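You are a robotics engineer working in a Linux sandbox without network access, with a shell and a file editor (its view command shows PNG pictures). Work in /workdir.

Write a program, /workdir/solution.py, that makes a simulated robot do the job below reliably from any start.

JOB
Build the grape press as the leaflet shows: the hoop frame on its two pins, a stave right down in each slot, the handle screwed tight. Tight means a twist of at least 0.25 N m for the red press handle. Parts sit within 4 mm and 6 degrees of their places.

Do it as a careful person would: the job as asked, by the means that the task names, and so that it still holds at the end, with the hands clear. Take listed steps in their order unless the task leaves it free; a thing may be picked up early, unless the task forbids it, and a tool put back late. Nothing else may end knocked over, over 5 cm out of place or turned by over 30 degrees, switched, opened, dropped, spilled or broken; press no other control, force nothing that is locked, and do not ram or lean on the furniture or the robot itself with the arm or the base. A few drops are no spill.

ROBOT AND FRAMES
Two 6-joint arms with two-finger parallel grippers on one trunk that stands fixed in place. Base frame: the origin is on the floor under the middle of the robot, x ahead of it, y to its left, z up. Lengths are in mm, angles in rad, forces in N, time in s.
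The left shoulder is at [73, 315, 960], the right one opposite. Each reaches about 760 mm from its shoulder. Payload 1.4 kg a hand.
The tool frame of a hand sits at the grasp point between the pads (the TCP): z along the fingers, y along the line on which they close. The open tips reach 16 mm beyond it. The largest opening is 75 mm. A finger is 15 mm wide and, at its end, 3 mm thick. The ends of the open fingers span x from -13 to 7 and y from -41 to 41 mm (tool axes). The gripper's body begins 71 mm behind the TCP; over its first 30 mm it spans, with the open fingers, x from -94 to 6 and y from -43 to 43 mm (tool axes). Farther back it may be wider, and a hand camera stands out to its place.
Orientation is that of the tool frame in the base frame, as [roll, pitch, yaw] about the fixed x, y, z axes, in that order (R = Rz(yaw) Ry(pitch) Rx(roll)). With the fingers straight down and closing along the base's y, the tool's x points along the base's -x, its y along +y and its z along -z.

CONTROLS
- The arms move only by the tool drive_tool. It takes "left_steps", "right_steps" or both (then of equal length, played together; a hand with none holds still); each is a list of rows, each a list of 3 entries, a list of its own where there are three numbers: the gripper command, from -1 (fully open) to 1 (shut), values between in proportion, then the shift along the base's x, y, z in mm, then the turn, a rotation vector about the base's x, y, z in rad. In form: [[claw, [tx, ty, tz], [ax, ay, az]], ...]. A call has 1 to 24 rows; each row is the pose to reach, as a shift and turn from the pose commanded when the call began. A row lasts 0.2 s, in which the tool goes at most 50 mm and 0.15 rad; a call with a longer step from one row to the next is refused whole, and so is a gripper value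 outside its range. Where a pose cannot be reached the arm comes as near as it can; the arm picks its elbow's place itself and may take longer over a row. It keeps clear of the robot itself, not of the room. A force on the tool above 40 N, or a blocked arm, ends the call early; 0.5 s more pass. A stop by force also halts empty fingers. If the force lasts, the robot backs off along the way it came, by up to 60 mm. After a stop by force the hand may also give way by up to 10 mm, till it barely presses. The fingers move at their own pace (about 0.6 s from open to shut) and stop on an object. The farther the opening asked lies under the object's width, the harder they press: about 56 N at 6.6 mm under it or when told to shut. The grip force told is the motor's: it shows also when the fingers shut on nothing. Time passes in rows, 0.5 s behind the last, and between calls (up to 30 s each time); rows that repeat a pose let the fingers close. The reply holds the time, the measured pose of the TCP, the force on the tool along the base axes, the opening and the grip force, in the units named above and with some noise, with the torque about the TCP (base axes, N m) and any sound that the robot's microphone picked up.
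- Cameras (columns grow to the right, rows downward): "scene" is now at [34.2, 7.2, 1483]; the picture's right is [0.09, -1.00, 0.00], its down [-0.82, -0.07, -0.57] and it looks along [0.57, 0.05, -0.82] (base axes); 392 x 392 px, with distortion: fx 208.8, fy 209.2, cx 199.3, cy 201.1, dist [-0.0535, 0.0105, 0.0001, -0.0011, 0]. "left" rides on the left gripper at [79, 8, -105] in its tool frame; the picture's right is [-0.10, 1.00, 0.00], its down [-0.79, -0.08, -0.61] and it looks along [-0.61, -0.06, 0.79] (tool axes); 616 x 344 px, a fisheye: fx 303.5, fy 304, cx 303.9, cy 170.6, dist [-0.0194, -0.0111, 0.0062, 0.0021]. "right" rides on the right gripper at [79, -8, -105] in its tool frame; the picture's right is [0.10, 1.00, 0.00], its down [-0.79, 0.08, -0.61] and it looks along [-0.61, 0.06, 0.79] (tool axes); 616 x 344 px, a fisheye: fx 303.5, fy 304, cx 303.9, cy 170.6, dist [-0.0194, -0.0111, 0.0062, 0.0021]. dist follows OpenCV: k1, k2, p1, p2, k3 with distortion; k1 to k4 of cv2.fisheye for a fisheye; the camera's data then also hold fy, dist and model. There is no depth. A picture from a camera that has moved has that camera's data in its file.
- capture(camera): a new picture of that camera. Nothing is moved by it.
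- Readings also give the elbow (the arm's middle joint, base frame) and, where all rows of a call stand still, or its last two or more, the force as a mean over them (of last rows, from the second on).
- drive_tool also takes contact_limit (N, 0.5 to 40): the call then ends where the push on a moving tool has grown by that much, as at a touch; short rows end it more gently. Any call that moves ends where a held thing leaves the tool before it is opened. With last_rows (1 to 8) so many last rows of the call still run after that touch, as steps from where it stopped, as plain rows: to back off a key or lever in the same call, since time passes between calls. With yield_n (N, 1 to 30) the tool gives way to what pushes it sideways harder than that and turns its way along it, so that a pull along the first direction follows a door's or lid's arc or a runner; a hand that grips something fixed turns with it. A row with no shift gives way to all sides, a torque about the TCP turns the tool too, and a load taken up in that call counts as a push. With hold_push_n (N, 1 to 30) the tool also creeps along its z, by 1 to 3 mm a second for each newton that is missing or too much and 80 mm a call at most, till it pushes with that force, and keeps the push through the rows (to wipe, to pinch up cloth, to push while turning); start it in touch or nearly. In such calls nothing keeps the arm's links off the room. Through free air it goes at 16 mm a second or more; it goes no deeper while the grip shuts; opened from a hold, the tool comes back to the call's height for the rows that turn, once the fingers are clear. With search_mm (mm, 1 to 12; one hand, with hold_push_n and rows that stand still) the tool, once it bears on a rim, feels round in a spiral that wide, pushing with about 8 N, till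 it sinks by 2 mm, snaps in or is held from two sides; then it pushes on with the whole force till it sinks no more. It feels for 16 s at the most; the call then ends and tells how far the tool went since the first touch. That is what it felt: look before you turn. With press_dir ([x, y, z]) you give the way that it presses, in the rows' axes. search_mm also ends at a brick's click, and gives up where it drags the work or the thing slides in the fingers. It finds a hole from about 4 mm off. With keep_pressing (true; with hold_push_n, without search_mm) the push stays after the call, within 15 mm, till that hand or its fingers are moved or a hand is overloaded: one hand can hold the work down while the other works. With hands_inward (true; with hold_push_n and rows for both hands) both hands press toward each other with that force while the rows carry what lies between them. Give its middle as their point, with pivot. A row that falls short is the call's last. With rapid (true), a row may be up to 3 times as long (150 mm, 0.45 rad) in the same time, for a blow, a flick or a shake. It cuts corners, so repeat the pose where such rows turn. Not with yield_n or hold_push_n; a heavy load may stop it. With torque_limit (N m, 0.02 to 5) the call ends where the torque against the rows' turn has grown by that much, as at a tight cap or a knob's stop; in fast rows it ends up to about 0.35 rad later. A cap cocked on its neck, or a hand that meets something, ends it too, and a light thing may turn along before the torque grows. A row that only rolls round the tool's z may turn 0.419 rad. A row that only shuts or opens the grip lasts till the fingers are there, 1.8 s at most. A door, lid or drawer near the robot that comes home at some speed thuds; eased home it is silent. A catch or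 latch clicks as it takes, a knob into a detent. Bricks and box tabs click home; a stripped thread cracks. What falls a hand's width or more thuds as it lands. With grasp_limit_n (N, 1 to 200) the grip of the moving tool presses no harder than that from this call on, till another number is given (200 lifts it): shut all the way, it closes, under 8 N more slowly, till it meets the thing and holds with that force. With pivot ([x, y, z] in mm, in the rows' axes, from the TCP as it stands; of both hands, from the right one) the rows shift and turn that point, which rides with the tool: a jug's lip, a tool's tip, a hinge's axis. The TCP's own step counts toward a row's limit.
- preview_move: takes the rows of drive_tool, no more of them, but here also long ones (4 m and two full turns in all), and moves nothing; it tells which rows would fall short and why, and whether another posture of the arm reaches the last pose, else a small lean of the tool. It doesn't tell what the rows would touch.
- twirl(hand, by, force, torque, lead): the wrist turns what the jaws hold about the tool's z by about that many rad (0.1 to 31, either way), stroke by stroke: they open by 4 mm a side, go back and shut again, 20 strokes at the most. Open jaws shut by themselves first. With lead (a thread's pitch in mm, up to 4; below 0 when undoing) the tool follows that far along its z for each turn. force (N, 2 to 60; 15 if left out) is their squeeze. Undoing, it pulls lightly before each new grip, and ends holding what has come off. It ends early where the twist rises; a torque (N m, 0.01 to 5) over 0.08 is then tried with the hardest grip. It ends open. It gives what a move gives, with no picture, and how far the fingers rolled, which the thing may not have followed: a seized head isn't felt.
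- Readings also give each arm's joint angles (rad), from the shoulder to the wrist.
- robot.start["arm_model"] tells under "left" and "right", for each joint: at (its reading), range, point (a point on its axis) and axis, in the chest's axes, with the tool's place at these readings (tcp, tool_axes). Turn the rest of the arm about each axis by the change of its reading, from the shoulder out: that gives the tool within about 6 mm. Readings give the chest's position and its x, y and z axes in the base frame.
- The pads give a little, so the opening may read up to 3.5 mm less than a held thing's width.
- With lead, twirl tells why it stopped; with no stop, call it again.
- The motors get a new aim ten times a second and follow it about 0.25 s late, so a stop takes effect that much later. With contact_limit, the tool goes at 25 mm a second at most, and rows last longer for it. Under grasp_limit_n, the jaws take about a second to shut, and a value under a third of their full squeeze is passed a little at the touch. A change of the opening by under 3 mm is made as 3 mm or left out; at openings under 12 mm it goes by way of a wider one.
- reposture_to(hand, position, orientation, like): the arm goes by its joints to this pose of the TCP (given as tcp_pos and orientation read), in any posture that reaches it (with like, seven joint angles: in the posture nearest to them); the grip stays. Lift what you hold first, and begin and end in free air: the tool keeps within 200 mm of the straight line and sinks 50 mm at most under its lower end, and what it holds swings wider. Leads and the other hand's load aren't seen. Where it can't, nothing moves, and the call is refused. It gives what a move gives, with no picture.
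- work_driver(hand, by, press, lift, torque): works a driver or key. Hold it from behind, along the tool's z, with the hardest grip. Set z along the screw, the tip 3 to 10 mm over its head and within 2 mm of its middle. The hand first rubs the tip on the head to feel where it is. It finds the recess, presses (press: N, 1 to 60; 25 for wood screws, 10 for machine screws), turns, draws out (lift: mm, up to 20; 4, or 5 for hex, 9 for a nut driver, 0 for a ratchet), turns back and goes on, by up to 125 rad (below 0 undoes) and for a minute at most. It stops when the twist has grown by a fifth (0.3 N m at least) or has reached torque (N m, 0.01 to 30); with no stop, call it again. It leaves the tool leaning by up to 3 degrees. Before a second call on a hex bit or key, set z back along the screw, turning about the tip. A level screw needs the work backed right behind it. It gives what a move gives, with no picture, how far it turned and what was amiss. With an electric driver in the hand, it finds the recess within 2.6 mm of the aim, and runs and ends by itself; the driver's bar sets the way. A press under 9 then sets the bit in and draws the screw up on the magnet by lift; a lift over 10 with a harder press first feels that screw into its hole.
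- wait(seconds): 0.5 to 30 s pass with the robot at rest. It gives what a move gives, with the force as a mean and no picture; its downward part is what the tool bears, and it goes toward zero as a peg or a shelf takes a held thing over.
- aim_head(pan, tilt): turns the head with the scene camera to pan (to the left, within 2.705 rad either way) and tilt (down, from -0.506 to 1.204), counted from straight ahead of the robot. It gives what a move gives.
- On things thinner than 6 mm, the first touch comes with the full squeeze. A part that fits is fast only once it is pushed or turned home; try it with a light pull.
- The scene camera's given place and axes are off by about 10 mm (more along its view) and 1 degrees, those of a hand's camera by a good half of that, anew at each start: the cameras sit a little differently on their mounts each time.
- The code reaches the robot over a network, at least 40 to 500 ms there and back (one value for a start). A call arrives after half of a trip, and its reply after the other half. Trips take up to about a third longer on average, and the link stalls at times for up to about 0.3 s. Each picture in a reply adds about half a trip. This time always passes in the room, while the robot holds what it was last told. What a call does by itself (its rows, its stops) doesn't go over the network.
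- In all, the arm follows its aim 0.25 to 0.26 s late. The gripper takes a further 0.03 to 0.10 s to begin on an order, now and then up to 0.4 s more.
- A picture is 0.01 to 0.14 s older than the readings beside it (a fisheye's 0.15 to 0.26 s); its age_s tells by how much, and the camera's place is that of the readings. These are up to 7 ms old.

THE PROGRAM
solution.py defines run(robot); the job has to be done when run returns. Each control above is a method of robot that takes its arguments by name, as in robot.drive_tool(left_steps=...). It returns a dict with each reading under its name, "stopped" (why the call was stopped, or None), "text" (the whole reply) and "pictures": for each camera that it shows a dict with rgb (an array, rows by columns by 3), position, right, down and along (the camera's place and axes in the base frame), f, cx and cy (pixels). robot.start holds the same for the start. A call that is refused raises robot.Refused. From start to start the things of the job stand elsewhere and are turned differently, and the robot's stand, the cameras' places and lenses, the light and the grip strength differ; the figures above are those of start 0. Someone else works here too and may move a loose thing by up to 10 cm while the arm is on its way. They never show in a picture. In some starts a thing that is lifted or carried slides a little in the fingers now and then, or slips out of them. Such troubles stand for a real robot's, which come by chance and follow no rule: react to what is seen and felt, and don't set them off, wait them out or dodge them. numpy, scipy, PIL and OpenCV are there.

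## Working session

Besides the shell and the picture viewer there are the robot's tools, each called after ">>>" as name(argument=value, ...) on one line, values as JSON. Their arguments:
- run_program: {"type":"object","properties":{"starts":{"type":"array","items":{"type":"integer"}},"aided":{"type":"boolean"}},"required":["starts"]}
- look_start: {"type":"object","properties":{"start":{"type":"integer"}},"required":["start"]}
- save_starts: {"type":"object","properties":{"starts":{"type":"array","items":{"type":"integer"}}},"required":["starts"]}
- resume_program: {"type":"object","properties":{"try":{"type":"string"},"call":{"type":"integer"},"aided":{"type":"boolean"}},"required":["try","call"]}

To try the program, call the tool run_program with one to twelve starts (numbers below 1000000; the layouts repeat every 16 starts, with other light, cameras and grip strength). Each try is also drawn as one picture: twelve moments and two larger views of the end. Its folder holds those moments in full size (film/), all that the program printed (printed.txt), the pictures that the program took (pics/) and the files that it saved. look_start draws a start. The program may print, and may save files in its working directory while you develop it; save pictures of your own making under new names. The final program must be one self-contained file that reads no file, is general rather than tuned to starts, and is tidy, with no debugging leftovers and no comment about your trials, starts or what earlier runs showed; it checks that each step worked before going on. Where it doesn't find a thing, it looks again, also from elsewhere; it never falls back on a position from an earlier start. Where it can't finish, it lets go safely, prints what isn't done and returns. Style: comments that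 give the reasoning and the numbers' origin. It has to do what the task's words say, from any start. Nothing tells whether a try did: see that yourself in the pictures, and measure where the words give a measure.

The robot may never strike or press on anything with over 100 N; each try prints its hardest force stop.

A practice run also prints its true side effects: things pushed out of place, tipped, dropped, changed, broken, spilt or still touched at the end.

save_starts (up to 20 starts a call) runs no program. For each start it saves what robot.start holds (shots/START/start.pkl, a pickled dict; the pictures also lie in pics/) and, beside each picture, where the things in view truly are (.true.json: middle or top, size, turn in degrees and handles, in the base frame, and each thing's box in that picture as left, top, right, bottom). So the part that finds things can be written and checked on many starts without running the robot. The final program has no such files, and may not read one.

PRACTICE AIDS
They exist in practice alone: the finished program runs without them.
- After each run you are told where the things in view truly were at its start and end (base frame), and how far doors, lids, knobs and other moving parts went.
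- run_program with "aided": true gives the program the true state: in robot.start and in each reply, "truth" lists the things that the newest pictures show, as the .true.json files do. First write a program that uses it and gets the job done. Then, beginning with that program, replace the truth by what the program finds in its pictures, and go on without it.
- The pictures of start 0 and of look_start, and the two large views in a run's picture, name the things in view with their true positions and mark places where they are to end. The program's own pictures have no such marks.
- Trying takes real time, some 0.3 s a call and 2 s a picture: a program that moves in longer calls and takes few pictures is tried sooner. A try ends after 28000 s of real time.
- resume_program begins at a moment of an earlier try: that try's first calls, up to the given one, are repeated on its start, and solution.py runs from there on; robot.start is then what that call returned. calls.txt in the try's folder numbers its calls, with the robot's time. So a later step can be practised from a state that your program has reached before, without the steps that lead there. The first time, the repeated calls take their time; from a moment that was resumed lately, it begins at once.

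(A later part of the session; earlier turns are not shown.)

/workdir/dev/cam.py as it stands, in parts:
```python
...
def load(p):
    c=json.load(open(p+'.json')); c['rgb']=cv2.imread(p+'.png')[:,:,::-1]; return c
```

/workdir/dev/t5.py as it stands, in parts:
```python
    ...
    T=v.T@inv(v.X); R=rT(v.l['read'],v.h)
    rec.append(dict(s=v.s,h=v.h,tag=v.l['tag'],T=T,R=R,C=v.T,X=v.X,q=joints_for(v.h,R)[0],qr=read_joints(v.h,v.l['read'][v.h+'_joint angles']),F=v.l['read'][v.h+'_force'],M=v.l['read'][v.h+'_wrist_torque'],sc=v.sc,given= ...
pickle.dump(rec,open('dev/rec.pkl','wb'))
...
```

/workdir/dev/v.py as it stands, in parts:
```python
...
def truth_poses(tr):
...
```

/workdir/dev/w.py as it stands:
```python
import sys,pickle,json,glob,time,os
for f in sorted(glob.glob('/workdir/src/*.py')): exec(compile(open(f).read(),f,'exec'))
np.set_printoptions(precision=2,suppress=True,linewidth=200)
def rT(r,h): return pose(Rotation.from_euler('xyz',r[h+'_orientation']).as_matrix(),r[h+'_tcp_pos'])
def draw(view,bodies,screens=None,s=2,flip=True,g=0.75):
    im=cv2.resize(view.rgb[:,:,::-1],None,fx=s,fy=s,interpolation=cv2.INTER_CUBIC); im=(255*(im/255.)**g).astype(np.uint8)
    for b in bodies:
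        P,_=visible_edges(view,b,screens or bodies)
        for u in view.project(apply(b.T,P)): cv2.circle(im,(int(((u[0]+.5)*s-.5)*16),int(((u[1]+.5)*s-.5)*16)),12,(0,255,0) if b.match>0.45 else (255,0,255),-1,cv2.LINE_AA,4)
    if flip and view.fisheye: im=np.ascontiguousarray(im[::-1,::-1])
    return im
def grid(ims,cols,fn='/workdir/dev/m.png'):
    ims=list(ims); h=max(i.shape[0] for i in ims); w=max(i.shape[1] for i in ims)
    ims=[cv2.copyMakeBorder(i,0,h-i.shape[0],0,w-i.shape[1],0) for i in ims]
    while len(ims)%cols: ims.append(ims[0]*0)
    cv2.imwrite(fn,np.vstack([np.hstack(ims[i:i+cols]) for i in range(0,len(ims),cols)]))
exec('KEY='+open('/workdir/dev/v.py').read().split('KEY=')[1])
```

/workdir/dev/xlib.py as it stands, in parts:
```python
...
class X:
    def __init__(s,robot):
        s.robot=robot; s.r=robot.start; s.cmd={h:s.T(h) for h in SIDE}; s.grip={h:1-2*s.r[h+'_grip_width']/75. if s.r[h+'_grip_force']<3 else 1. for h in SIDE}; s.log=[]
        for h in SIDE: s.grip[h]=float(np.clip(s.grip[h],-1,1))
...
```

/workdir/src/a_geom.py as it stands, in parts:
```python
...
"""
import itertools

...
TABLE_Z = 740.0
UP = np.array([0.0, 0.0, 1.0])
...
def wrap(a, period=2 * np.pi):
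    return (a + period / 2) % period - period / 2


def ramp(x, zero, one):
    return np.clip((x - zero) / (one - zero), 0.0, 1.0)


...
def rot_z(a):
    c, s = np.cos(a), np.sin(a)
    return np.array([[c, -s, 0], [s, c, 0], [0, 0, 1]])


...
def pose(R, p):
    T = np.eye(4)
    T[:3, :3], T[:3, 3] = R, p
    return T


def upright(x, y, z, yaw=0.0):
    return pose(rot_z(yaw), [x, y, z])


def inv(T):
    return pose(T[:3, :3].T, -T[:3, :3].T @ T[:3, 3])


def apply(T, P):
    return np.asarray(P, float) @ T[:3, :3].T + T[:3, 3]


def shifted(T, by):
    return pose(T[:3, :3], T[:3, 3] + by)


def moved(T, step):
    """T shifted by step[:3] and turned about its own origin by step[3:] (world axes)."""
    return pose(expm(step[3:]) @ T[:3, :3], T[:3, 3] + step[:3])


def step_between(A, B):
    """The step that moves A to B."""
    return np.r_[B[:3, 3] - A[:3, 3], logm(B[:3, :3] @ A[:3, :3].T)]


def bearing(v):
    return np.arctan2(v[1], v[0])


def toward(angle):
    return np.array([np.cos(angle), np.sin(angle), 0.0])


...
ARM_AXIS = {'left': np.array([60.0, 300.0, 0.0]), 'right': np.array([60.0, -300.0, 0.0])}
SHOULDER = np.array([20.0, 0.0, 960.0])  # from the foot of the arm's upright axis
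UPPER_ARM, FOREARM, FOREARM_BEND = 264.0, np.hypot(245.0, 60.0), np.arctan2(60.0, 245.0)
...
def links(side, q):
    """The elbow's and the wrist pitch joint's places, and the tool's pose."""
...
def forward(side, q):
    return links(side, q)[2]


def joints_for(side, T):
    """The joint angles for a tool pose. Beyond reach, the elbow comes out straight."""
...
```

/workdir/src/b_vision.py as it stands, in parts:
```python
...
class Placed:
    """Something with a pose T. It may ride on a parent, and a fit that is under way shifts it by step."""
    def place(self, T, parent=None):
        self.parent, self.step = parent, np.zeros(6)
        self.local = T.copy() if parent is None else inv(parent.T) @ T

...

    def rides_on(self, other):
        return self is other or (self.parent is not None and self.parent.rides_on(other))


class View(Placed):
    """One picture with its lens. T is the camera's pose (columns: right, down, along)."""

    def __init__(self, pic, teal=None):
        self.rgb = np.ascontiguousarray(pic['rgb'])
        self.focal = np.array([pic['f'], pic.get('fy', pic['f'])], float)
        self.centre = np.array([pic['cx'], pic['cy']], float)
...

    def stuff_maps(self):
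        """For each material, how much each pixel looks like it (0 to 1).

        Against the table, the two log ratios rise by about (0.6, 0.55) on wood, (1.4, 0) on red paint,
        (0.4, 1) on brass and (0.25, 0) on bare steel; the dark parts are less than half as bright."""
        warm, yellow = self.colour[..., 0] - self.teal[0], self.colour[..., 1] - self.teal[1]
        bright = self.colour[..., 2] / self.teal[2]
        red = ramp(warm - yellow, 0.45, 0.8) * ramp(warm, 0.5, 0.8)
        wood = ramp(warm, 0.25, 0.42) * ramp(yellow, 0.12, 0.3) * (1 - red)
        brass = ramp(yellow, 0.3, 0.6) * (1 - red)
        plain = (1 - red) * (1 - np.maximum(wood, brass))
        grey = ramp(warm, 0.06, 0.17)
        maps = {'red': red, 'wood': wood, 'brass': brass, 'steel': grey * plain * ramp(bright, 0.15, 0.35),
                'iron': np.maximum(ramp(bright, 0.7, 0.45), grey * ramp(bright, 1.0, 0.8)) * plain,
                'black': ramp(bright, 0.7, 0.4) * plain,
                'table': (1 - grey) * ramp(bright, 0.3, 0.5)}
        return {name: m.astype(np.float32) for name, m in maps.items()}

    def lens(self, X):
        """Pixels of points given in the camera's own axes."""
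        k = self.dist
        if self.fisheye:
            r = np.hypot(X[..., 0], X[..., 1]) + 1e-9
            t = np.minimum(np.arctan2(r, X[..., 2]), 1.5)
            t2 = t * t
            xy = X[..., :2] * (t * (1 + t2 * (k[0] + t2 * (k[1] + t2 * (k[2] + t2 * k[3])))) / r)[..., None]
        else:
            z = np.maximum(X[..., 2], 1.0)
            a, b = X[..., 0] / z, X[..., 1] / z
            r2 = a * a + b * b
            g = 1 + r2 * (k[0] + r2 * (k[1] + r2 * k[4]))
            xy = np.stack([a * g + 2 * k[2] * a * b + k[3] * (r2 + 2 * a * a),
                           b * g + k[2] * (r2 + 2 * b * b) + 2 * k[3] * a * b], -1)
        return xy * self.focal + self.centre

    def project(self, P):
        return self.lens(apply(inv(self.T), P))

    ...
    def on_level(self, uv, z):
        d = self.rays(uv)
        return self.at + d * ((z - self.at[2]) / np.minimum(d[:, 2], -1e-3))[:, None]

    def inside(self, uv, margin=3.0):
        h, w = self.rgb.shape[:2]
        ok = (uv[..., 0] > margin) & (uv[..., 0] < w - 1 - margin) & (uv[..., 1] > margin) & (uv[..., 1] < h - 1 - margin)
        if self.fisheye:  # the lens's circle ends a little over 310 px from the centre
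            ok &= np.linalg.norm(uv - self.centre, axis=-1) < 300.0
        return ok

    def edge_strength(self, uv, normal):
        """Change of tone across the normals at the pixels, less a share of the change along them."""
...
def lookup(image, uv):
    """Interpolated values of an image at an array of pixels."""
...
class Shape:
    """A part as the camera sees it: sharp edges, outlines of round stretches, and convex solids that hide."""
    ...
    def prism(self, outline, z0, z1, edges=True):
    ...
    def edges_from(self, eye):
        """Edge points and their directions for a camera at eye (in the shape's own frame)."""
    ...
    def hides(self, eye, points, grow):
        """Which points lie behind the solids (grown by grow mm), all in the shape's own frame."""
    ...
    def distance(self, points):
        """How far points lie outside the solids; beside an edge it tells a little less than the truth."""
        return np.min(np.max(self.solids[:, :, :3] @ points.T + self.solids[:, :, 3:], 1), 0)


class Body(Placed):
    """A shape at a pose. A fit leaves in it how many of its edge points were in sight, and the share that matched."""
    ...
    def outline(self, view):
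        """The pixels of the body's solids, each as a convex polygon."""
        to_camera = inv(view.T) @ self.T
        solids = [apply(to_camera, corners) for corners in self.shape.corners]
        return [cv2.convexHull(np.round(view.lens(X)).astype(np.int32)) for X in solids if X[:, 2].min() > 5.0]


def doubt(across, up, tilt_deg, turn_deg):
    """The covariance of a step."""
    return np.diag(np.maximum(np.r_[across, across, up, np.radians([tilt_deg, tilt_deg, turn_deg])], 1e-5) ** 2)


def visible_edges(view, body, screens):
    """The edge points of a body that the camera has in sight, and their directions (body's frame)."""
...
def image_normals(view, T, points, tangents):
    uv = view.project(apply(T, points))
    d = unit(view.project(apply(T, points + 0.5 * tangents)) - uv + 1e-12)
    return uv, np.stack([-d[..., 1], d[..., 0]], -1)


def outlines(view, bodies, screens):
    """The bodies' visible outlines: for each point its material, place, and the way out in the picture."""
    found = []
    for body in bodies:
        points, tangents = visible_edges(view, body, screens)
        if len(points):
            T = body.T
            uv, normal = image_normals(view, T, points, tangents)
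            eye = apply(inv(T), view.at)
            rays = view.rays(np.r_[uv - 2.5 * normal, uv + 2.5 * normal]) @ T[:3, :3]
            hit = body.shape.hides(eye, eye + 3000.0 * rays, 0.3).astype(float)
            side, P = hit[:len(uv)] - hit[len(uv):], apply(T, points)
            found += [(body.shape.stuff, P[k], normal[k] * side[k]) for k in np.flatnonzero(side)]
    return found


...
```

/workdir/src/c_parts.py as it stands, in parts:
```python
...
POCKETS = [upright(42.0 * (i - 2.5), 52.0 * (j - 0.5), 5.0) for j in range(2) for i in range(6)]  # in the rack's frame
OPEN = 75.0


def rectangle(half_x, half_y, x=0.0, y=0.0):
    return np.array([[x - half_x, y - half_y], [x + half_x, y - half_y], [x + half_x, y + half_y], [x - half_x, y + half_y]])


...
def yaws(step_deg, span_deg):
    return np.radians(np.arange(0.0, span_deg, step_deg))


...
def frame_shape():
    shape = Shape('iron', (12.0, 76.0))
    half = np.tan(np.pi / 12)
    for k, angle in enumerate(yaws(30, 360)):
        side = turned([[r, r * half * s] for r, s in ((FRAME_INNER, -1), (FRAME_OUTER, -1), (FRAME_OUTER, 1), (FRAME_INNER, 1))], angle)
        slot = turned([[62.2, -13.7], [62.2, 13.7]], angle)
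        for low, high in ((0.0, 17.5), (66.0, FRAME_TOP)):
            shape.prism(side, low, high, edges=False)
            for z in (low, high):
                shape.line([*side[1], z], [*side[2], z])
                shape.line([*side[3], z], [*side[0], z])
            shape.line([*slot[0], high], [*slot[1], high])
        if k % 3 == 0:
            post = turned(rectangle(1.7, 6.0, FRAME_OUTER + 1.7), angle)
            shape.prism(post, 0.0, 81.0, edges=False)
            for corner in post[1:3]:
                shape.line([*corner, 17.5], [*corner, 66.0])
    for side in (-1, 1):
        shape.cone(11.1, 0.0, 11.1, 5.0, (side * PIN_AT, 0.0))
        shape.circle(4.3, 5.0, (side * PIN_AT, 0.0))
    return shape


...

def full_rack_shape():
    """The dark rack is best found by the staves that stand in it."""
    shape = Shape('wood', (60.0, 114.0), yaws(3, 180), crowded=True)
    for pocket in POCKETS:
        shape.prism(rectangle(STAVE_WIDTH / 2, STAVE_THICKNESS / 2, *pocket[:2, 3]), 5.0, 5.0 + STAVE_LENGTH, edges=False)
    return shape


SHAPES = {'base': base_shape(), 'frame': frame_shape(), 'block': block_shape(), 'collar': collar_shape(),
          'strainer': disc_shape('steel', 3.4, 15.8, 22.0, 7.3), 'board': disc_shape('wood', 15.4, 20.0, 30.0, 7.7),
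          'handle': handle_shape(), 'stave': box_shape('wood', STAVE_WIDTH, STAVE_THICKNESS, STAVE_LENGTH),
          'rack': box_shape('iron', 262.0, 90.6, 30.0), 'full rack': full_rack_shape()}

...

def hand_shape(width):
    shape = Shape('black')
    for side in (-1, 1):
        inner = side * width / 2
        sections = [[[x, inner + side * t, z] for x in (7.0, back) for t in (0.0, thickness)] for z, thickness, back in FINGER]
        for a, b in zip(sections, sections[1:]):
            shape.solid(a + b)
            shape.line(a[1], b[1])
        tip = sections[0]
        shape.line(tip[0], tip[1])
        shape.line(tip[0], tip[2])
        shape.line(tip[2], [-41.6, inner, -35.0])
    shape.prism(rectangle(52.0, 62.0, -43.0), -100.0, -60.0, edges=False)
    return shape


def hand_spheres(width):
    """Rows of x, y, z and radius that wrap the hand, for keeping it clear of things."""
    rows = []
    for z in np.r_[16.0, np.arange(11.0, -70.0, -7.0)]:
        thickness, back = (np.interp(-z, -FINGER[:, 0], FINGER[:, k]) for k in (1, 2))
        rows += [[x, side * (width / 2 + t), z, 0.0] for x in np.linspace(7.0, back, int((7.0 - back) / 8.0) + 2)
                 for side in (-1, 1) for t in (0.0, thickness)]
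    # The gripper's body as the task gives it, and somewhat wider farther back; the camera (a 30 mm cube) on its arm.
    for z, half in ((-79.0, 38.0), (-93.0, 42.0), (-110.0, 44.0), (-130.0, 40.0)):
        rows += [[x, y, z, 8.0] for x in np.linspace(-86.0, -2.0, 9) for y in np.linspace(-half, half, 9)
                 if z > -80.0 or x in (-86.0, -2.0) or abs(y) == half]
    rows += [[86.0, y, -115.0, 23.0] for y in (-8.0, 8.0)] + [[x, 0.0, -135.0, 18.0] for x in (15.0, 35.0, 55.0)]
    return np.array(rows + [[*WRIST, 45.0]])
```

```bash
cd /workdir; python - <<'E'
import re
s=open('src/b_vision.py').read()
# Placed: filter hooks
s=s.replace('''    def rides_on(self, other):
        return self is other or (self.parent is not None and self.parent.rides_on(other))
''','''    def rides_on(self, other):
        return self is other or (self.parent is not None and self.parent.rides_on(other))

    def slopes(self):
        """The steps per unit of its errors. These are a step in the parent's axes."""
        return np.eye(6) if self.parent is None else np.kron(np.eye(2), self.parent.T[:3, :3])

    def correct(self, change):
        self.local = moved(self.local, change)
''')
a=s.index('    def stuff_maps(self):'); b=s.index('    def lens(self, X):')
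s=s[:a]+'''    def stuff_maps(self):
        """For each material, how much each pixel looks like it (0 to 1).

        Against the table, the two log ratios rise by about (0.6, 0.55) on wood, (1.4, 0) on red paint,
        (0.4, 1) on brass and (0.3, 0.1) on bare steel; the dark parts are less than half as bright."""
        bright = self.colour[..., 2] / self.teal[2]
        # Sunlight bleaches the top: where it is 1.5 times as bright, its first ratio is 0.15 higher.
        warm = self.colour[..., 0] - self.teal[0] - 0.15 * ramp(bright, 1.0, 1.5)
        yellow = self.colour[..., 1] - self.teal[1]
        red = ramp(warm - yellow, 0.35, 0.75) * ramp(warm, 0.4, 0.8)
        wood = ramp(warm + yellow, 0.4, 0.75) * ramp(yellow, 0.12, 0.3) * (1 - red)
        plain = (1 - red) * (1 - wood)
        grey = ramp(warm, 0.08, 0.22)
        maps = {'red': red, 'wood': wood, 'brass': wood * ramp(yellow - warm, -0.3, 0.1),
                'steel': grey * plain * ramp(bright, 0.15, 0.35) * ramp(bright, 1.4, 1.1),
                'iron': np.maximum(ramp(bright, 0.55, 0.35), ramp(warm, 0.04, 0.14) * ramp(bright, 1.0, 0.75)) * plain,
                'black': ramp(bright, 0.7, 0.4) * plain, 'table': (1 - grey) * ramp(bright, 0.3, 0.5)}
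        return {name: m.astype(np.float32) for name, m in maps.items()}

'''+s[b:]
s=s[:s.index('def outlines(view')]+'''def pixel_slopes(view, P, normal, pivot):
    """The pixels of the points P, and how far they move along their normals per step about the pivot."""
    uv = view.project(P + 0.1 * np.eye(4, 3, -1)[:, None])
    slope = np.sum((uv[1:] - uv[0]) * normal, -1).T / 0.1
    return uv[0], np.c_[slope, np.cross(P - pivot, slope)]


def outlines(view, bodies, screens):
    """The bodies' visible outlines: for each point its material, place, and the way out in the picture."""
    found = []
    for body in bodies:
        points, tangents = visible_edges(view, body, screens)
        if len(points):
            T = body.T
            uv, normal = image_normals(view, T, points, tangents)
            rays = view.rays(np.r_[uv - 2.0 * normal, uv + 2.0 * normal])
            hit = np.zeros(len(rays), bool)
            for alike in (other for other in bodies if other.shape.stuff == body.shape.stuff):
                back = inv(alike.T)
                hit |= alike.shape.hides(apply(back, view.at), apply(back, view.at + 3000.0 * rays), 0.3)
            side, P = 1.0 * hit[:len(uv)] - hit[len(uv):], apply(T, points)
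            found += [(body.shape.stuff, P[k], normal[k] * side[k]) for k in np.flatnonzero(side)]
    return found


def search(view, bodies, screens, covariance, tries=1000):
    """Coarse step before fit: shifts the first body (the others ride on it) within its doubt so that each
    outline has its material inside and not outside. Returns that contrast, up to 1."""
    rng = np.random.default_rng(0)
    found = outlines(view, bodies, screens)
    if len(found) < 8:
        return 0.0
    stuffs, P, normal = (np.array(column) for column in zip(*found[::len(found) // 160 + 1]))
    pivot, root = bodies[0].at, np.linalg.cholesky(covariance)
    best, width = np.zeros((1, 6)), 1.0
    for gap in (4.0, 3.0, 2.0, 1.5):
        draws = best[rng.integers(len(best), size=tries)] + rng.normal(size=(tries, 6)) * width
        draws[:len(best)] = best
        steps = draws @ root.T
        turns = Rotation.from_rotvec(steps[:, 3:]).as_matrix()
        uv = view.project((P - pivot) @ turns.transpose(0, 2, 1) + pivot + steps[:, None, :3])
        contrast = np.zeros(tries)
        for stuff in sorted(set(stuffs)):
            own = stuffs == stuff
            blurred = cv2.GaussianBlur(view.stuff[stuff], (0, 0), 0.6 * gap)
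            at, out = uv[:, own], gap * normal[own]
            contrast += np.sum(lookup(blurred, at - out) - lookup(blurred, at + out), 1) / len(P)
        order = np.argsort(0.003 * np.sum(draws ** 2, 1) - contrast)
        best, width = draws[order[:12]], width * 0.35
    bodies[0].step = bodies[0].step + steps[order[0]]
    return float(contrast[order[0]])


def find_edges(view, uv, normal, reach):
    """The three best edges within reach px across each point: their pixels and weights."""
    steps = np.arange(-reach - 1, reach + 1.01, 0.5)
    at = uv[:, None] + steps[:, None] * normal[:, None]
    along = np.stack([normal[:, 1], -normal[:, 0]], -1)[:, None]
    s = sum(view.edge_strength(at + k * along, normal[:, None]) for k in (-1.0, 0.0, 1.0)) / 3.0
    before, here, after = s[:, :-2], s[:, 1:-1], s[:, 2:]
    peak = np.where((here > before) & (here >= after) & (here > 1.5), here, 0.0)
    best = np.argsort(-peak, 1)[:, :3]
    before, here, after, peak = (np.take_along_axis(a, best, 1) for a in (before, here, after, peak))
    offset = steps[1:-1][best] + np.clip(0.25 * (after - before) / np.maximum(2 * here - before - after, 1e-6), -0.3, 0.3)
    weight = peak ** 2 / (peak ** 2 + 25.0) * np.sqrt(peak / (peak[:, :1] + 1e-6))
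    return uv[:, None] + offset[..., None] * normal[:, None], weight


def fit(view, bodies, screens, covariance, reach):
    """Sets the first body's step so that the bodies' edges lie on the picture's; returns the covariance that remains.

    Each edge point weighs the edges near it by strength and closeness, in a window that narrows from
    reach px to about one."""
    anchor, prior = bodies[0], np.linalg.inv(covariance)
    A = prior
    for window in ([reach] if reach > 3.5 else []) + [3.0, 2.0]:
        sights = [visible_edges(view, body, screens) for body in bodies]
        owner = np.concatenate([np.full(len(points), k) for k, (points, _) in enumerate(sights)])
        points, tangents = (np.concatenate([sight[k] @ body.T[:3, :3].T + (1 - k) * (body.at - anchor.at)
                                            for body, sight in zip(bodies, sights)]) @ anchor.T[:3, :3] for k in (0, 1))
        matched = np.zeros(len(points), bool)
        if len(points):
            uv, normal = image_normals(view, anchor.T, points, tangents)
            found, weight = find_edges(view, uv, normal, window)
            for sigma in np.geomspace(0.55 * window, max(0.6, 0.22 * window), 5):
                uv, J = pixel_slopes(view, apply(anchor.T, points), normal, anchor.at)
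                gaps = np.sum((found - uv[:, None]) * normal[:, None], -1)
                w = weight * np.exp(-0.5 * (gaps / sigma) ** 2)
                gap = np.sum(w * gaps, 1) / (w.sum(1) + 1e-9)
                # Neighbouring points err alike: each counts as good to 1.2 px only, and less where there are many.
                trust = w.sum(1) / (w.sum(1) + 0.15) / 1.2 ** 2 / (1.0 + len(points) / 150.0)
                A = prior + J.T @ (J * trust[:, None])
                anchor.step = anchor.step + np.linalg.solve(A, J.T @ (trust * gap) - prior @ anchor.step)
            matched = np.max(weight * (np.abs(gaps) < 1.0), 1) > 0.25
        for k, body in enumerate(bodies):
            body.seen = int(np.sum(owner == k))
            body.match = np.sum(matched[owner == k]) / max(body.seen, 1)
    return np.linalg.inv(A)


def track(view, bodies, screens, covariance):
    """Fits a rigid group, with a search first if its doubt spans more than a few pixels.
    Returns the share of its edge points that match, and the covariance that remains."""
    P, tangents = bodies[0].shape.edges_from(apply(inv(bodies[0].T), view.at))
    uv, normal = image_normals(view, bodies[0].T, P, tangents)
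    J = pixel_slopes(view, apply(bodies[0].T, P), normal, bodies[0].at)[1][view.inside(uv)]
    blur = np.sqrt(np.sum((J @ covariance) * J) / max(len(J), 1))
    if blur > 2.5:
        search(view, bodies, screens, covariance)
    remaining = fit(view, bodies, screens, covariance, min(2.0 + 2.0 * blur, 6.0))
    return sum(body.match * body.seen for body in bodies) / max(sum(body.seen for body in bodies), 1), remaining


def find(view, shape, screens, middle, radius, top, cell=4.0):
    """Likely poses, with scores up to 1, for a shape that stands within radius of the middle and on the top (a polygon).

    Seen on its levels, the picture shows its material over its footprint and the table around that."""
    size = np.abs(shape.box[:, :2]).max() * 1.2 + 18.0
    k, n = int(size / cell), int((radius + size) / cell)
    X, Y = np.meshgrid(middle[0] + cell * np.arange(-n, n + 1), middle[1] + cell * np.arange(-n, n + 1))
    covered = np.zeros(view.rgb.shape[:2], np.uint8)
    for screen in screens:
        for polygon in screen.outline(view):
            cv2.fillConvexPoly(covered, polygon, 1)
    free = 1.0 - cv2.dilate(covered, np.ones((3, 3))).astype(np.float32)
    layers = np.dstack([free, view.stuff[shape.stuff], 1.0 - view.stuff['table']])
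    pixels = [view.project(np.dstack([X, Y, np.full(X.shape, TABLE_Z + z)])) for z in shape.levels]
    levels = np.min([lookup(layers, uv) * view.inside(uv)[..., None] for uv in pixels], 0)
    sight, own, strange = (np.ascontiguousarray(levels[..., 0] * layer) for layer in (1.0, levels[..., 1], levels[..., 2]))
    wrong = own if shape.crowded else (2 * own + strange) / 3
    patch = np.stack(np.meshgrid(*[cell * np.arange(-k, k + 1)] * 2, [shape.levels[0]]), -1).reshape(-1, 3)
    allowed = (np.hypot(X - middle[0], Y - middle[1]) <= radius) & (depth_in(top, np.dstack([X, Y])) > 10.0)
    scores = []
    for yaw in shape.turns:
        outside = shape.distance(patch @ rot_z(yaw)).reshape(2 * k + 1, 2 * k + 1)
        inner, ring = (mask.astype(np.float32) / mask.sum() for mask in (outside < 0.0, (outside > 4.0) & (outside < 14.0)))
        seen, good, ring_seen, bad = (cv2.filter2D(layer, -1, mask) for layer, mask in
                                      ((sight, inner), (own, inner), (sight, ring), (wrong, ring)))
        scores.append((good / (0.8 * seen + 0.2) - bad / (0.8 * ring_seen + 0.2)) * (allowed & (seen > 0.35)))
    score, turn = np.max(scores, 0), np.argmax(scores, 0)
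    likely = []
    while len(likely) < 3 and score.max() > max(0.15, 0.6 * likely[0][0] if likely else 0.0):
        i = np.unravel_index(np.argmax(score), score.shape)
        likely.append((float(score[i]), upright(X[i], Y[i], TABLE_Z, shape.turns[turn[i]])))
        score[np.hypot(X - X[i], Y - Y[i]) < 22.0] = 0.0
    return likely


def depth_in(polygon, xy):
    """How far points lie inside a convex polygon."""
    sides = ConvexHull(polygon).equations
    return -np.max(np.asarray(xy)[..., :2] @ sides[:, :2].T + sides[:, 2], -1)
'''
open('src/b_vision.py','w').write(s)
s=open('src/c_parts.py').read()
a=s.index('def full_rack_shape'); b=s.index('SHAPES = ')
s=s[:a]+'''def full_rack_shape():
    """The dark rack is best found by the block of staves that stand in it."""
    shape = Shape('wood', (105.0, 70.0), yaws(4, 180), crowded=True)
    shape.prism(rectangle(118.0, 31.0), 30.0, 120.0, edges=False)
    return shape


'''+s[b:]
s=s.replace("Shape('iron', (12.0, 76.0))","Shape('iron', (78.0,))")
s=s.replace("""    shape.prism(rectangle(52.0, 62.0, -43.0), -100.0, -60.0, edges=False)
""","""    shape.prism(rectangle(52.0, 62.0, -43.0), -100.0, -60.0, edges=False)
    shape.prism(rectangle(48.0, 45.0, -44.0), -215.0, -100.0, edges=False)
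""")
open('src/c_parts.py','w').write(s)
E
cat > src/d_arm.py <<'E'


# ----------------------------------------------------------------------------------------------
# An arm: what its readings mean, and how to move it truly
# ----------------------------------------------------------------------------------------------

STIFFNESS = np.array([80e3, 80e3, 80e3, 10e3, 10e3, 10e3])  # N mm per rad of a joint's lag, from lag against force
PLAY = np.array([3.5, 11.0, 6.0, 4.5, 4.0, 5.0]) * 1e-3     # the lag at which a joint's friction gives way
RUN_UP = np.array([9.0, 2.0, 3.0, 4.0, 6.0, 6.0]) * 1e-3    # a little more than the gears' backlash
# An arm's errors, sized from comparing its readings with its camera: the six joints' zeros; the sag of three joints;
# two links' lengths and the sideways offset; a step at the tool; a step at the shoulder; and a rest that is local.
REST_ERROR = np.array([0.5, 0.5, 0.5, 2e-3, 2e-3, 2e-3])
ERROR_SIZE = np.r_[0.01, 0.02, 0.02, 0.055, 0.025, 0.035, 0.01, 0.01, 0.01, 3.0, 3.0, 3.0,
                   1.0, 1.0, 3.0, 6e-3, 6e-3, 1e-3, 12.0, 6.0, 7.0, 8e-3, 8e-3, 1e-3, REST_ERROR]
NO_WRENCH = np.zeros(6)


class Setback(Exception):
    """A step did not work; it can be tried again."""


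def true_pose(side, q, errors):
    upper, fore, hand = np.sin(np.cumsum(q[1:4]) - [0.0, FOREARM_BEND, 0.0])
    q = q + errors[:6]
    q[1:4] += errors[6:9] * [0.6 * upper + 0.4 * fore, fore, hand]  # sag grows with the weight's lever
    elbow, wrist, T = links(side, q)
    shoulder = ARM_AXIS[side] + rot_z(q[0]) @ SHOULDER
    T[:3, 3] += errors[9:12] @ [(elbow - shoulder) / UPPER_ARM, (wrist - elbow) / FOREARM, toward(q[0] + np.pi / 2)]
    T = shifted(T @ moved(np.eye(4), errors[12:18]), -shoulder)
    return moved(shifted(moved(np.eye(4), errors[18:24]) @ T, shoulder), errors[24:])


class Arm(Placed):
    """T is the tool's true pose as far as it is known. Paths are lists of joint angles, one for each row."""

    def __init__(self, robot, side, on_reply):
        self.robot, self.side, self.on_reply = robot, side, on_reply
        self.axis, self.errors = ARM_AXIS[side], np.zeros(len(ERROR_SIZE))
        self.parent, self.step, self.trim, self.way = None, np.zeros(6), np.zeros(6), np.ones(6)
        self.load, self.claw, self.q = None, -1.0, None
        self.hand = Body('hand', hand_shape(OPEN), np.eye(4))
        self.hand.parent = self
        self.read(robot.start)
        self.aim, self.commanded, self.in_step = self.q, forward(side, self.q), False

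    def read(self, reply):
        turn = Rotation.from_euler('xyz', reply[self.side + '_orientation']).as_matrix()
        self.q = joints_for(self.side, pose(turn, reply[self.side + '_tcp_pos']))
        self.posture, self.width = list(reply[self.side + '_joint angles']), reply[self.side + '_grip_width']
        self.local, self.hand.shape = self.pose_at(self.q), hand_shape(round(self.width * 2) / 2)

    def pose_at(self, q):
        return true_pose(self.side, q, self.errors)

    def slopes(self):
        return slopes(lambda errors: true_pose(self.side, self.q, errors), self.errors)

    def correct(self, change):
        self.errors = self.errors + change
        self.local = self.pose_at(self.q)

    def solve(self, T, rounds=3):
        """The joint readings at which the tool truly has the pose T."""
        told = T
        for _ in range(rounds):
            q = joints_for(self.side, told)
            told = T @ inv(self.pose_at(q)) @ forward(self.side, q)
        return joints_for(self.side, told)

    def resync(self):
        """Rows count from the pose last commanded, which is unknown at first and after a stop. This sets it."""
        self.commanded = forward(self.side, self.q)
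        turn = Rotation.from_matrix(self.commanded[:3, :3]).as_euler('xyz')
        self.on_reply(self.robot.reposture_to(hand=self.side, position=self.commanded[:3, 3].tolist(),
                                              orientation=turn.tolist(), like=self.posture))
        self.aim, self.trim, self.in_step = self.q, np.zeros(6), True

    def send(self, poses):
        """Plays commanded poses, with more rows between them where a step would be too long."""
        rows, last = [], self.commanded
        for T in poses:
            step = step_between(last, T)
            n = int(max(np.linalg.norm(step[:3]) / 48.0, np.linalg.norm(step[3:]) / 0.145)) + 1
            rows += [moved(last, step * (k + 1) / n) for k in range(n)]
            last = T
        for part in np.array_split(np.array(rows), (len(rows) + 23) // 24):
            steps = [step_between(self.commanded, T) for T in part]
            reply = self.robot.drive_tool(**{self.side + '_steps': [[self.claw, s[:3].tolist(), s[3:].tolist()] for s in steps]})
            self.commanded = part[-1]
            self.on_reply(reply)
            if reply['stopped']:
                self.aim, self.commanded, self.in_step = self.q, forward(self.side, self.q), False
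                raise Setback(f'the {self.side} arm stopped: {reply["stopped"]}')

    def lead(self, q, wrench):
        """How far the joints' commands must lead for the tool to exert the wrench and bear its load."""
        if self.load is not None:
            weight = WEIGHTS[self.load.kind] * UP
            lever = self.pose_at(q)[:3, :3] @ apply(self.load.local, self.load.shape.box.mean(0))
            wrench = wrench + np.r_[weight, np.cross(lever, weight)]
        return slopes(lambda angles: forward(self.side, angles), q).T @ wrench / STIFFNESS if wrench.any() else 0.0

    def follow(self, path, wrench=NO_WRENCH, hold=1):
        """Goes along the path, each joint led by its play the way that it turns. The wrench may be one for each row."""
        poses = []
        for q, exerted in zip(path, np.broadcast_to(wrench, (len(path), 6))):
            self.way = np.where(np.abs(q - self.aim) > 6e-4, np.sign(q - self.aim), self.way)
            self.aim = q
            poses.append(forward(self.side, q + self.way * PLAY + self.trim + self.lead(q, exerted)))
        self.send(poses + poses[-1:] * hold)

    def line(self, T, pace):
        """The path straight from the pose aimed at to T, at up to pace mm a row."""
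        start = self.pose_at(self.aim)
        step = step_between(start, T)
        n = int(max(np.linalg.norm(step[:3]), 300.0 * np.linalg.norm(step[3:])) / pace) + 1
        return [self.solve(moved(start, step * (k + 1) / n)) for k in range(n)]

    def slide(self, by, pace=12.0, wrench=NO_WRENCH):
        """Shifts the tool straight; returns by how much it falls short, as a vector."""
        goal = shifted(self.pose_at(self.aim), by)
        self.follow(self.line(goal, pace), wrench)
        return goal[:3, 3] - self.at

    def settle(self, T, path=(), rounds=3):
        """Comes to rest at T in free air, ready to go straight down from there.

        The last stretch is always the same little run-up, so friction and backlash repeat, and what is
        missed can be added to the command. Sinking leaves the three sideways joints as they are."""
        q = self.solve(T)
        way = np.sign(self.solve(shifted(T, -10.0 * UP)) - q)
        way[[0, 4, 5]] = 1.0
        for _ in range(rounds):
            self.follow([*path] + [q - share * way * RUN_UP for share in (1.0, 1.0, 0.4, 0.0)])
            path, miss = (), step_between(self.T, T)
            if np.linalg.norm(miss[:3]) > 30.0:
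                self.in_step = False
                raise Setback(f'the {self.side} arm did not get to its place')
            self.trim = np.clip(self.trim + q - self.q, -0.05, 0.05)
            if np.linalg.norm(miss[:2]) < 0.45 and abs(miss[2]) < 0.8 and np.linalg.norm(miss[3:]) < 0.005:
                break

    def open_to(self, width):
        self.claw = float(np.clip(1.0 - 2.0 * width / OPEN, -1.0, 1.0))
        self.send([self.commanded] * 2)
E
python - <<'E'
s=open('/workdir/src/c_parts.py').read()
s=s.replace("def hand_shape(width)","@functools.cache\ndef hand_shape(width)").replace("def hand_spheres(width)","@functools.cache\ndef hand_spheres(width)")
s=s.replace("OPEN = 75.0\n","OPEN = 75.0\nWEIGHTS = {'strainer': 1.0, 'board': 1.3, 'block': 0.4, 'frame': 4.0, 'stave': 0.2, 'collar': 1.4, 'handle': 1.2}\n")
open('/workdir/src/c_parts.py','w').write(s)
s=open('/workdir/src/a_geom.py').read()
s=s.replace("import itertools","import functools\nimport itertools")
open('/workdir/src/a_geom.py','w').write(s)
E
python - <<'E'
exec(open('/workdir/dev/w.py').read())
L=pickle.load(open('/workdir/runs/011_start16/log.pkl','rb'))
print(L[1]['read'].keys()); print({k:v for k,v in L[1]['pic'].items() if k!='rgb'}); print(L[1]['truth'][0])
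st=pickle.load(open('/workdir/shots/0/start.pkl','rb')); print(st.keys())
for i in (0,1,2,3,4):
    h=L[i]['cam']
    if h!='scene': print(h,(inv(rT(L[i]['read'],h))@View(L[i]['pic']).given)[:3].ravel())
E
```

```text
dict_keys(['stopped', 'clock', 'left_tcp_pos', 'left_orientation', 'left_force', 'left_mean force', 'left_wrist_torque', 'left_grip_width', 'left_grip_force', 'left_joint angles', 'left_elbow', 'right_tcp_pos', 'right_orientation', 'right_force', 'right_mean force', 'right_wrist_torque', 'right_grip_width', 'right_grip_force', 'right_joint angles', 'right_elbow', "left joints allow a turn about the tool's z of", 'chest position', 'chest axes', 'head pan, tilt'])
{'position': array([ 362.8,  369.6, 1092.4]), 'right': array([-0.11,  0.99,  0.  ]), 'down': array([0.74, 0.08, 0.67]), 'along': array([ 0.66,  0.08, -0.75]), 'f': 303.5, 'cx': 303.9, 'cy': 170.6, 'fy': 304.0, 'dist': array([-0.02, -0.01,  0.01,  0.  ]), 'model': 'fisheye', 'age_s': 0.253}
{'name': 'grape press base', 'centre': [635.0, 61.0, 830.0], 'size': [224.0, 248.0, 180.0], 'yaw': -88.0, 'tilt': 0, 'foot_top_z': [740.0, 920.0]}
dict_keys(['stopped', 'text', 'clock', 'left_tcp_pos', 'left_orientation', 'left_force', 'left_wrist_torque', 'left_grip_width', 'left_grip_force', 'left_joint angles', 'left_elbow', 'right_tcp_pos', 'right_orientation', 'right_force', 'right_wrist_torque', 'right_grip_width', 'right_grip_force', 'right_joint angles', 'right_elbow', 'chest position', 'chest axes', 'head pan, tilt', 'pictures', 'arm_model'])
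left [  -0.1    -0.79   -0.61   78.83    1.     -0.08   -0.06    7.73   -0.     -0.61    0.79 -106.25]
left [  -0.1    -0.79   -0.61   78.8     1.     -0.08   -0.06    7.91    0.     -0.61    0.79 -106.14]
right [   0.1    -0.79   -0.61   79.97    1.      0.07    0.06   -7.77   -0.     -0.61    0.79 -104.29]
right [   0.1    -0.79   -0.61   79.6     1.      0.08    0.06   -7.65    0.     -0.61    0.79 -104.4 ]
```

```bash
cd /workdir; cat > src/e_world.py <<'E'


# ----------------------------------------------------------------------------------------------
# What is where
# ----------------------------------------------------------------------------------------------

class Filter:
    """One Kalman filter over the errors of everything that is placed. A picture measures one thing against another."""

    def __init__(self):
        self.P, self.slots = np.zeros((0, 0)), {}

    def reset(self, member, covariance):
        """Gives a member a fresh doubt about its place on its parent."""
        if member not in self.slots:
            self.slots[member] = slice(len(self.P), len(self.P) + len(covariance))
            self.P = block_diag(self.P, covariance)
        slot = self.slots[member]
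        self.P[slot, :] = self.P[:, slot] = 0.0
        self.P[slot, slot] = covariance

    def own_doubt(self, member):
        return self.P[self.slots[member], self.slots[member]]

    def relative(self, body, other):
        """The steps of the body against the other per unit of each error, and their covariance."""
        H = np.zeros((6, len(self.P)))
        for sign, member in ((1.0, body), (-1.0, other)):
            while member is not None:
                if member in self.slots:
                    lever = np.eye(6)
                    lever[:3, 3:] = np.cross(np.eye(3), body.at - member.at).T
                    H[:, self.slots[member]] += sign * lever @ member.slopes()
                member = member.parent
        return H, H @ self.P @ H.T + doubt(0.15, 0.15, 0.05, 0.05)

    def absorb(self, H, before, step, after):
        """Takes in a measured step that has narrowed the covariance from before to after."""
        gain = np.linalg.solve(before, H @ self.P).T
        self.P = self.P - gain @ (before - after) @ gain.T
        self.P = (self.P + self.P.T) / 2
        change = gain @ step
        for member, slot in self.slots.items():
            member.correct(change[slot])

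    def drift(self, arm, kept):
        """An arm's local error is partly another after it has moved."""
        rest = slice(self.slots[arm].stop - 6, self.slots[arm].stop)
        self.P[rest, :] *= kept
        self.P[:, rest] *= kept
        self.P[rest, rest] += np.diag((1.0 - kept ** 2) * REST_ERROR ** 2)
        arm.correct(np.r_[np.zeros(len(ERROR_SIZE) - 6), (kept - 1.0) * arm.errors[-6:]])


LOOSE = ('base', 'rack', 'frame', 'board', 'strainer', 'block', 'block', 'block', 'collar', 'handle')  # large ones first


class World:
    """The two arms, their cameras and the parts."""

    def __init__(self, robot):
        self.robot, self.filter, self.bodies, self.eyes, self.teal = robot, Filter(), [], {}, {}
        self.arms = [Arm(robot, side, self.note) for side in ARM_AXIS]
        self.ahead = robot.start['head pan, tilt'][0]  # the head starts out facing the job
        self.top = self.top_view = None
        for arm in self.arms:
            self.filter.reset(arm, np.diag(ERROR_SIZE ** 2))
            # Large as the single errors are, they leave the tool within some millimetres of its reading.
            H, before = self.filter.relative(arm, None)
            self.filter.absorb(H, before, np.zeros(6), np.linalg.inv(np.linalg.inv(before) + np.linalg.inv(doubt(7.0, 7.0, 90, 90))))

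    def note(self, reply):
        for arm in self.arms:
            before = arm.q
            arm.read(reply)
            way = np.linalg.norm(arm.q - before)
            if way > 0.003:
                self.filter.drift(arm, 0.97 * np.exp(-way / 0.8))

    def all(self, kind):
        return [body for body in self.bodies if body.kind == kind]

    def one(self, kind):
        return self.all(kind)[0]

    def put(self, body, T, parent, covariance):
        """Notes a body's new place."""
        if body not in self.bodies:
            self.bodies.append(body)
        body.place(T, parent)
        self.filter.reset(body, covariance)

    def screens(self):
        return self.bodies + [arm.hand for arm in self.arms]

    def capture(self, arm=None):
        """A picture from an arm's camera, or from the head's."""
        name = arm.side if arm else 'scene'
        reply = self.robot.capture(camera=name)
        view = View(reply['pictures'][name], self.teal.get(name))
        self.teal.setdefault(name, view.teal)
        told = inv(forward(name, arm.q)) @ view.given if arm else view.given
        if name not in self.eyes:
            self.eyes[name] = Placed()
            self.eyes[name].place(arm.T @ told if arm else told, arm)
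            self.filter.reset(self.eyes[name], doubt(4.0, 4.0, 0.4, 0.4) if arm else doubt(10.0, 14.0, 0.9, 0.9))
        view.place(self.eyes[name].T, self.eyes[name])
        return view

    def measure(self, view, group, enough=0.4):
        """Fits a rigid group and, if enough of its edges match, learns from it. Returns whether they did."""
        H, before = self.filter.relative(group[0], view)
        match, after = track(view, group, self.screens(), before)
        step, group[0].step = group[0].step, np.zeros(6)
        if match < enough or sum(body.seen for body in group) < 15:
            return False
        self.filter.absorb(H, before, step, after)
        return True

    def group(self, body):
        """The body, and what rides on it at a well-known place."""
        riders = [other for other in self.bodies if other is not body and other.rides_on(body)]
        return [body] + [other for other in riders if np.trace(self.filter.own_doubt(other)[:3, :3]) < 12.0]

    def share_in_sight(self, view, body):
        whole = len(body.shape.edges_from(apply(inv(body.T), view.at))[0])
        return len(visible_edges(view, body, self.screens())[0]) / whole

    def look(self, arm, *singles):
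        """Takes a picture and learns from all that stands near on the table, then from each of the singles.
        What isn't at its place is sought round about. Returns the view and the bodies that were seen."""
        view, seen = self.capture(arm), []
        standing = [body for body in self.bodies if body.parent is None
                    and (arm is None or np.linalg.norm(body.at - view.at) < 620.0) and self.share_in_sight(view, body) > 0.12]
        missed = []
        for body in sorted(standing, key=lambda body: -body.shape.box[1, 0] / np.linalg.norm(body.at - view.at)):
            (seen if self.measure(view, [b for b in self.group(body) if b is body or b not in singles]) else missed).append(body)
        seen += [body for body in missed if self.share_in_sight(view, body) > 0.25 and self.locate(view, body, body.at, 130.0)]
        seen += [body for body in singles if body.parent is not None and self.measure(view, [body])]
        return view, seen

    def locate(self, view, body, middle, radius):
        """Seeks a body on the table by its colour, checks the likely places by their edges, and takes the best."""
        riders = [other for other in self.bodies if other is not body and other.rides_on(body)]
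        screens = [other for other in self.screens() if not other.rides_on(body)]
        former, best, merit = body.T, None, 0.0
        rough = doubt(9.0, 1.5, 0.4, 7.0)
        for score, T in find(view, SHAPES['full rack' if body.kind == 'rack' else body.kind], screens, middle, radius, self.table()):
            body.place(T)
            search(view, [body] + riders, screens + [body] + riders, doubt(16.0, 1.5, 0.4, 8.0) if len(body.shape.points) > 200 else rough)
            match = track(view, [body] + riders, screens + [body] + riders, rough / 9.0)[0]
            body.report = (score, match)
            if match > 0.45 and score * match > max(merit, 0.2):
                best, merit = upright(*body.at[:2], TABLE_Z, body.yaw), score * match
        body.place(former)
        if best is None:
            return False
        self.put(body, best, None, doubt(12.0, 0.2, 0.05, 6.0))
        H, before = self.filter.relative(body, view)
        self.filter.absorb(H, before, np.zeros(6), np.linalg.inv(np.linalg.inv(before) + np.linalg.inv(doubt(3.0, 6.0, 90, 90))))
        self.measure(view, [body] + riders)
        return True

    def table(self):
        """The table top's outline, by the head camera's place as it is now known."""
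        return self.top_view.on_level(self.top, TABLE_Z)[:, :2]

    def find_table(self, view):
        plain = cv2.morphologyEx((view.stuff['table'] > 0.6).astype(np.uint8), cv2.MORPH_OPEN, np.ones((3, 3)))
        _, labels, sizes, _ = cv2.connectedComponentsWithStats(cv2.dilate(plain, np.ones((2, 2))))
        rows, columns = np.nonzero((labels == 1 + np.argmax(sizes[1:, cv2.CC_STAT_AREA])) & (plain > 0))
        self.top, self.top_view = cv2.convexHull(np.c_[columns, rows]).reshape(-1, 2), view

    def missing(self):
        return list((Counter(LOOSE) - Counter(body.kind for body in self.bodies)).elements())

    def discover(self, view):
        """Seeks all that hasn't been found yet."""
        for kind in self.missing():
            middle = self.one('base').at if self.all('base') else 550.0 * toward(self.ahead)
            body = Body(kind, SHAPES[kind], np.eye(4))
            staves = [Body('stave', SHAPES['stave'], pocket, body) for pocket in POCKETS if kind == 'rack']
            self.bodies += staves
            if self.locate(view, body, middle, 640.0):
                for stave in staves:
                    self.put(stave, stave.T, body, doubt(0.8, 0.3, 1.0, 2.0))
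            else:
                self.bodies = [other for other in self.bodies if other not in staves]
E
sed -i 's/^import itertools$/import itertools\nfrom collections import Counter/' src/a_geom.py
python - <<'E'
s=open('/workdir/src/e_world.py').read()
s=s.replace("""            self.filter.reset(self.eyes[name], doubt(4.0""","""            self.filter.reset(self.eyes[name], doubt(4.0""")
s=s.replace("""        view.place(self.eyes[name].T, self.eyes[name])""","""        view.place(self.eyes[name].T, self.eyes[name])""")
open('/workdir/src/e_world.py','w').write(s)
E
cat > dev/u5.py <<'E'
exec(open('dev/w.py').read())
class Fake:
    def __init__(s,L): s.L=L; s.i=0; s.start=L[0]['read']
    def capture(s,camera): return {'pictures':{camera:s.L[s.i]['pic']}}
def errs(w,tr):
    b=w.one('base'); tb=[T for k,T in tr if k=='base'][0]; out=[]
    for body in w.bodies:
        if body.kind in('base','stave'): continue
        c=[T for k,T in tr if k==body.kind]
        if not c: out.append('%s ?'%body.kind[:3]); continue
        T=min(c,key=lambda T:np.linalg.norm(T[:3,3]-tb[:3,3]-body.at+b.at))
        d=np.linalg.norm(T[:3,3]-tb[:3,3]-body.at+b.at); a=np.degrees(wrap(body.yaw-bearing(T[:3,0]),np.pi))
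        out.append('%s %.0f'%(body.kind[:3],d)+('/%.0f'%a if body.kind in('block','frame','rack') else ''))
    return 'base %.0f/%.0f '%(np.linalg.norm(b.at-tb[:3,3]),np.degrees(wrap(b.yaw-bearing(tb[:3,0]))))+' '.join(out)
if __name__=='__main__':
  ims=[]
  for f in sorted(glob.glob('runs/01[12]_start*/log.pkl')):
    if len(sys.argv)>1 and f[14:16] not in sys.argv: continue
    L=pickle.load(open(f,'rb')); tr=truth_poses(L[0]['truth']); rb=Fake(L); w=World(rb); t0=time.time()
    v=w.capture(); w.find_table(v); w.discover(v)
    print(f[14:16],errs(w,tr),w.missing(),'%.0fs'%(time.time()-t0)); print('    ',' '.join('%.2f'%b.match for b in w.bodies if b.kind!='stave'))
    im=draw(v,w.bodies); cv2.polylines(im,[w.top*2],True,(255,0,0)); ims.append(im[200:560,100:700])
  grid(ims,3)
E
python dev/u5.py
```

```text
16 base 7/1 rac 6/1 fra 6/-78 boa 9 str 5 blo 7/2 blo 13/2 blo 6/-0 col 7 han ? [] 8s
     0.87 0.62 0.61 0.89 0.88 0.91 0.93 0.82 0.88 0.76
17 base 14/-1 rac 2/0 fra 7/67 boa 3 str 4 blo 2/0 blo 2/-1 blo 1/-0 col 5 han ? [] 8s
     0.77 0.59 0.56 0.83 0.90 0.83 0.80 0.81 0.82 0.77
18 base 18/1 rac 9/2 fra 6/-79 boa 12 str 7 blo 5/1 blo 6/1 blo 6/0 col 12 han ? [] 8s
     0.91 0.73 0.75 0.97 0.88 0.97 0.99 0.79 0.93 0.80
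19 base 16/1 rac 5/-0 fra 3/81 boa 7 str 7 blo 5/-1 blo 8/0 blo 8/-1 col 6 han ? [] 8s
     0.79 0.70 0.61 0.86 0.82 0.79 0.91 0.81 0.82 0.79
20 base 16/-1 rac 7/-0 fra 10/-81 boa 8 str 5 blo 9/-1 blo 4/-1 blo 4/1 col 5 han ? [] 8s
     0.85 0.65 0.60 0.90 0.82 0.95 0.79 0.82 0.85 0.78
21 base 13/0 rac 5/1 fra 7/87 boa 12 str 7 blo 5/0 blo 7/-0 blo 5/-3 col 4 han ? [] 9s
     0.84 0.69 0.61 0.83 0.77 0.91 0.86 0.75 0.80 0.77
22 base 17/-0 rac 7/1 fra 8/-81 boa 5 str 4 blo 3/-1 blo 5/0 blo 7/1 col 4 han ? [] 9s
     0.83 0.61 0.63 0.92 0.85 0.79 0.71 0.82 0.87 0.78
23 base 12/0 rac 4/1 fra 4/-79 boa 15 str 9 blo 7/2 blo 5/-0 blo 6/-1 col 12 han ? [] 8s
     0.89 0.72 0.57 0.81 0.80 0.85 0.77 0.82 0.81 0.73
25 base 13/1 rac 2/0 fra 2/-24 str 4 blo 3/-0 blo 2/1 han ? ['board', 'block', 'collar'] 8s
     0.84 0.90 0.70 0.77 0.98 0.87 0.83
27 base 4/-0 rac 9/-0 fra 7/-84 boa 4 str 5 blo 5/0 blo 5/-1 blo 6/-3 col 5 han ? [] 9s
     0.67 0.70 0.67 0.88 0.85 0.76 0.78 0.77 0.88 0.81
28 base 9/1 rac 3/1 fra 1/-82 boa 7 str 4 blo 2/-1 blo 3/1 blo 4/1 col 7 han ? [] 8s
     0.87 0.89 0.63 0.88 0.82 0.87 0.82 0.83 0.96 0.82/workdir/src/b_vision.py:258: RuntimeWarning: invalid value encountered in cast
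  return [cv2.convexHull(np.round(view.lens(X)).astype(np.int32)) for X in solids if X[:, 2].min() > 5.0]
```

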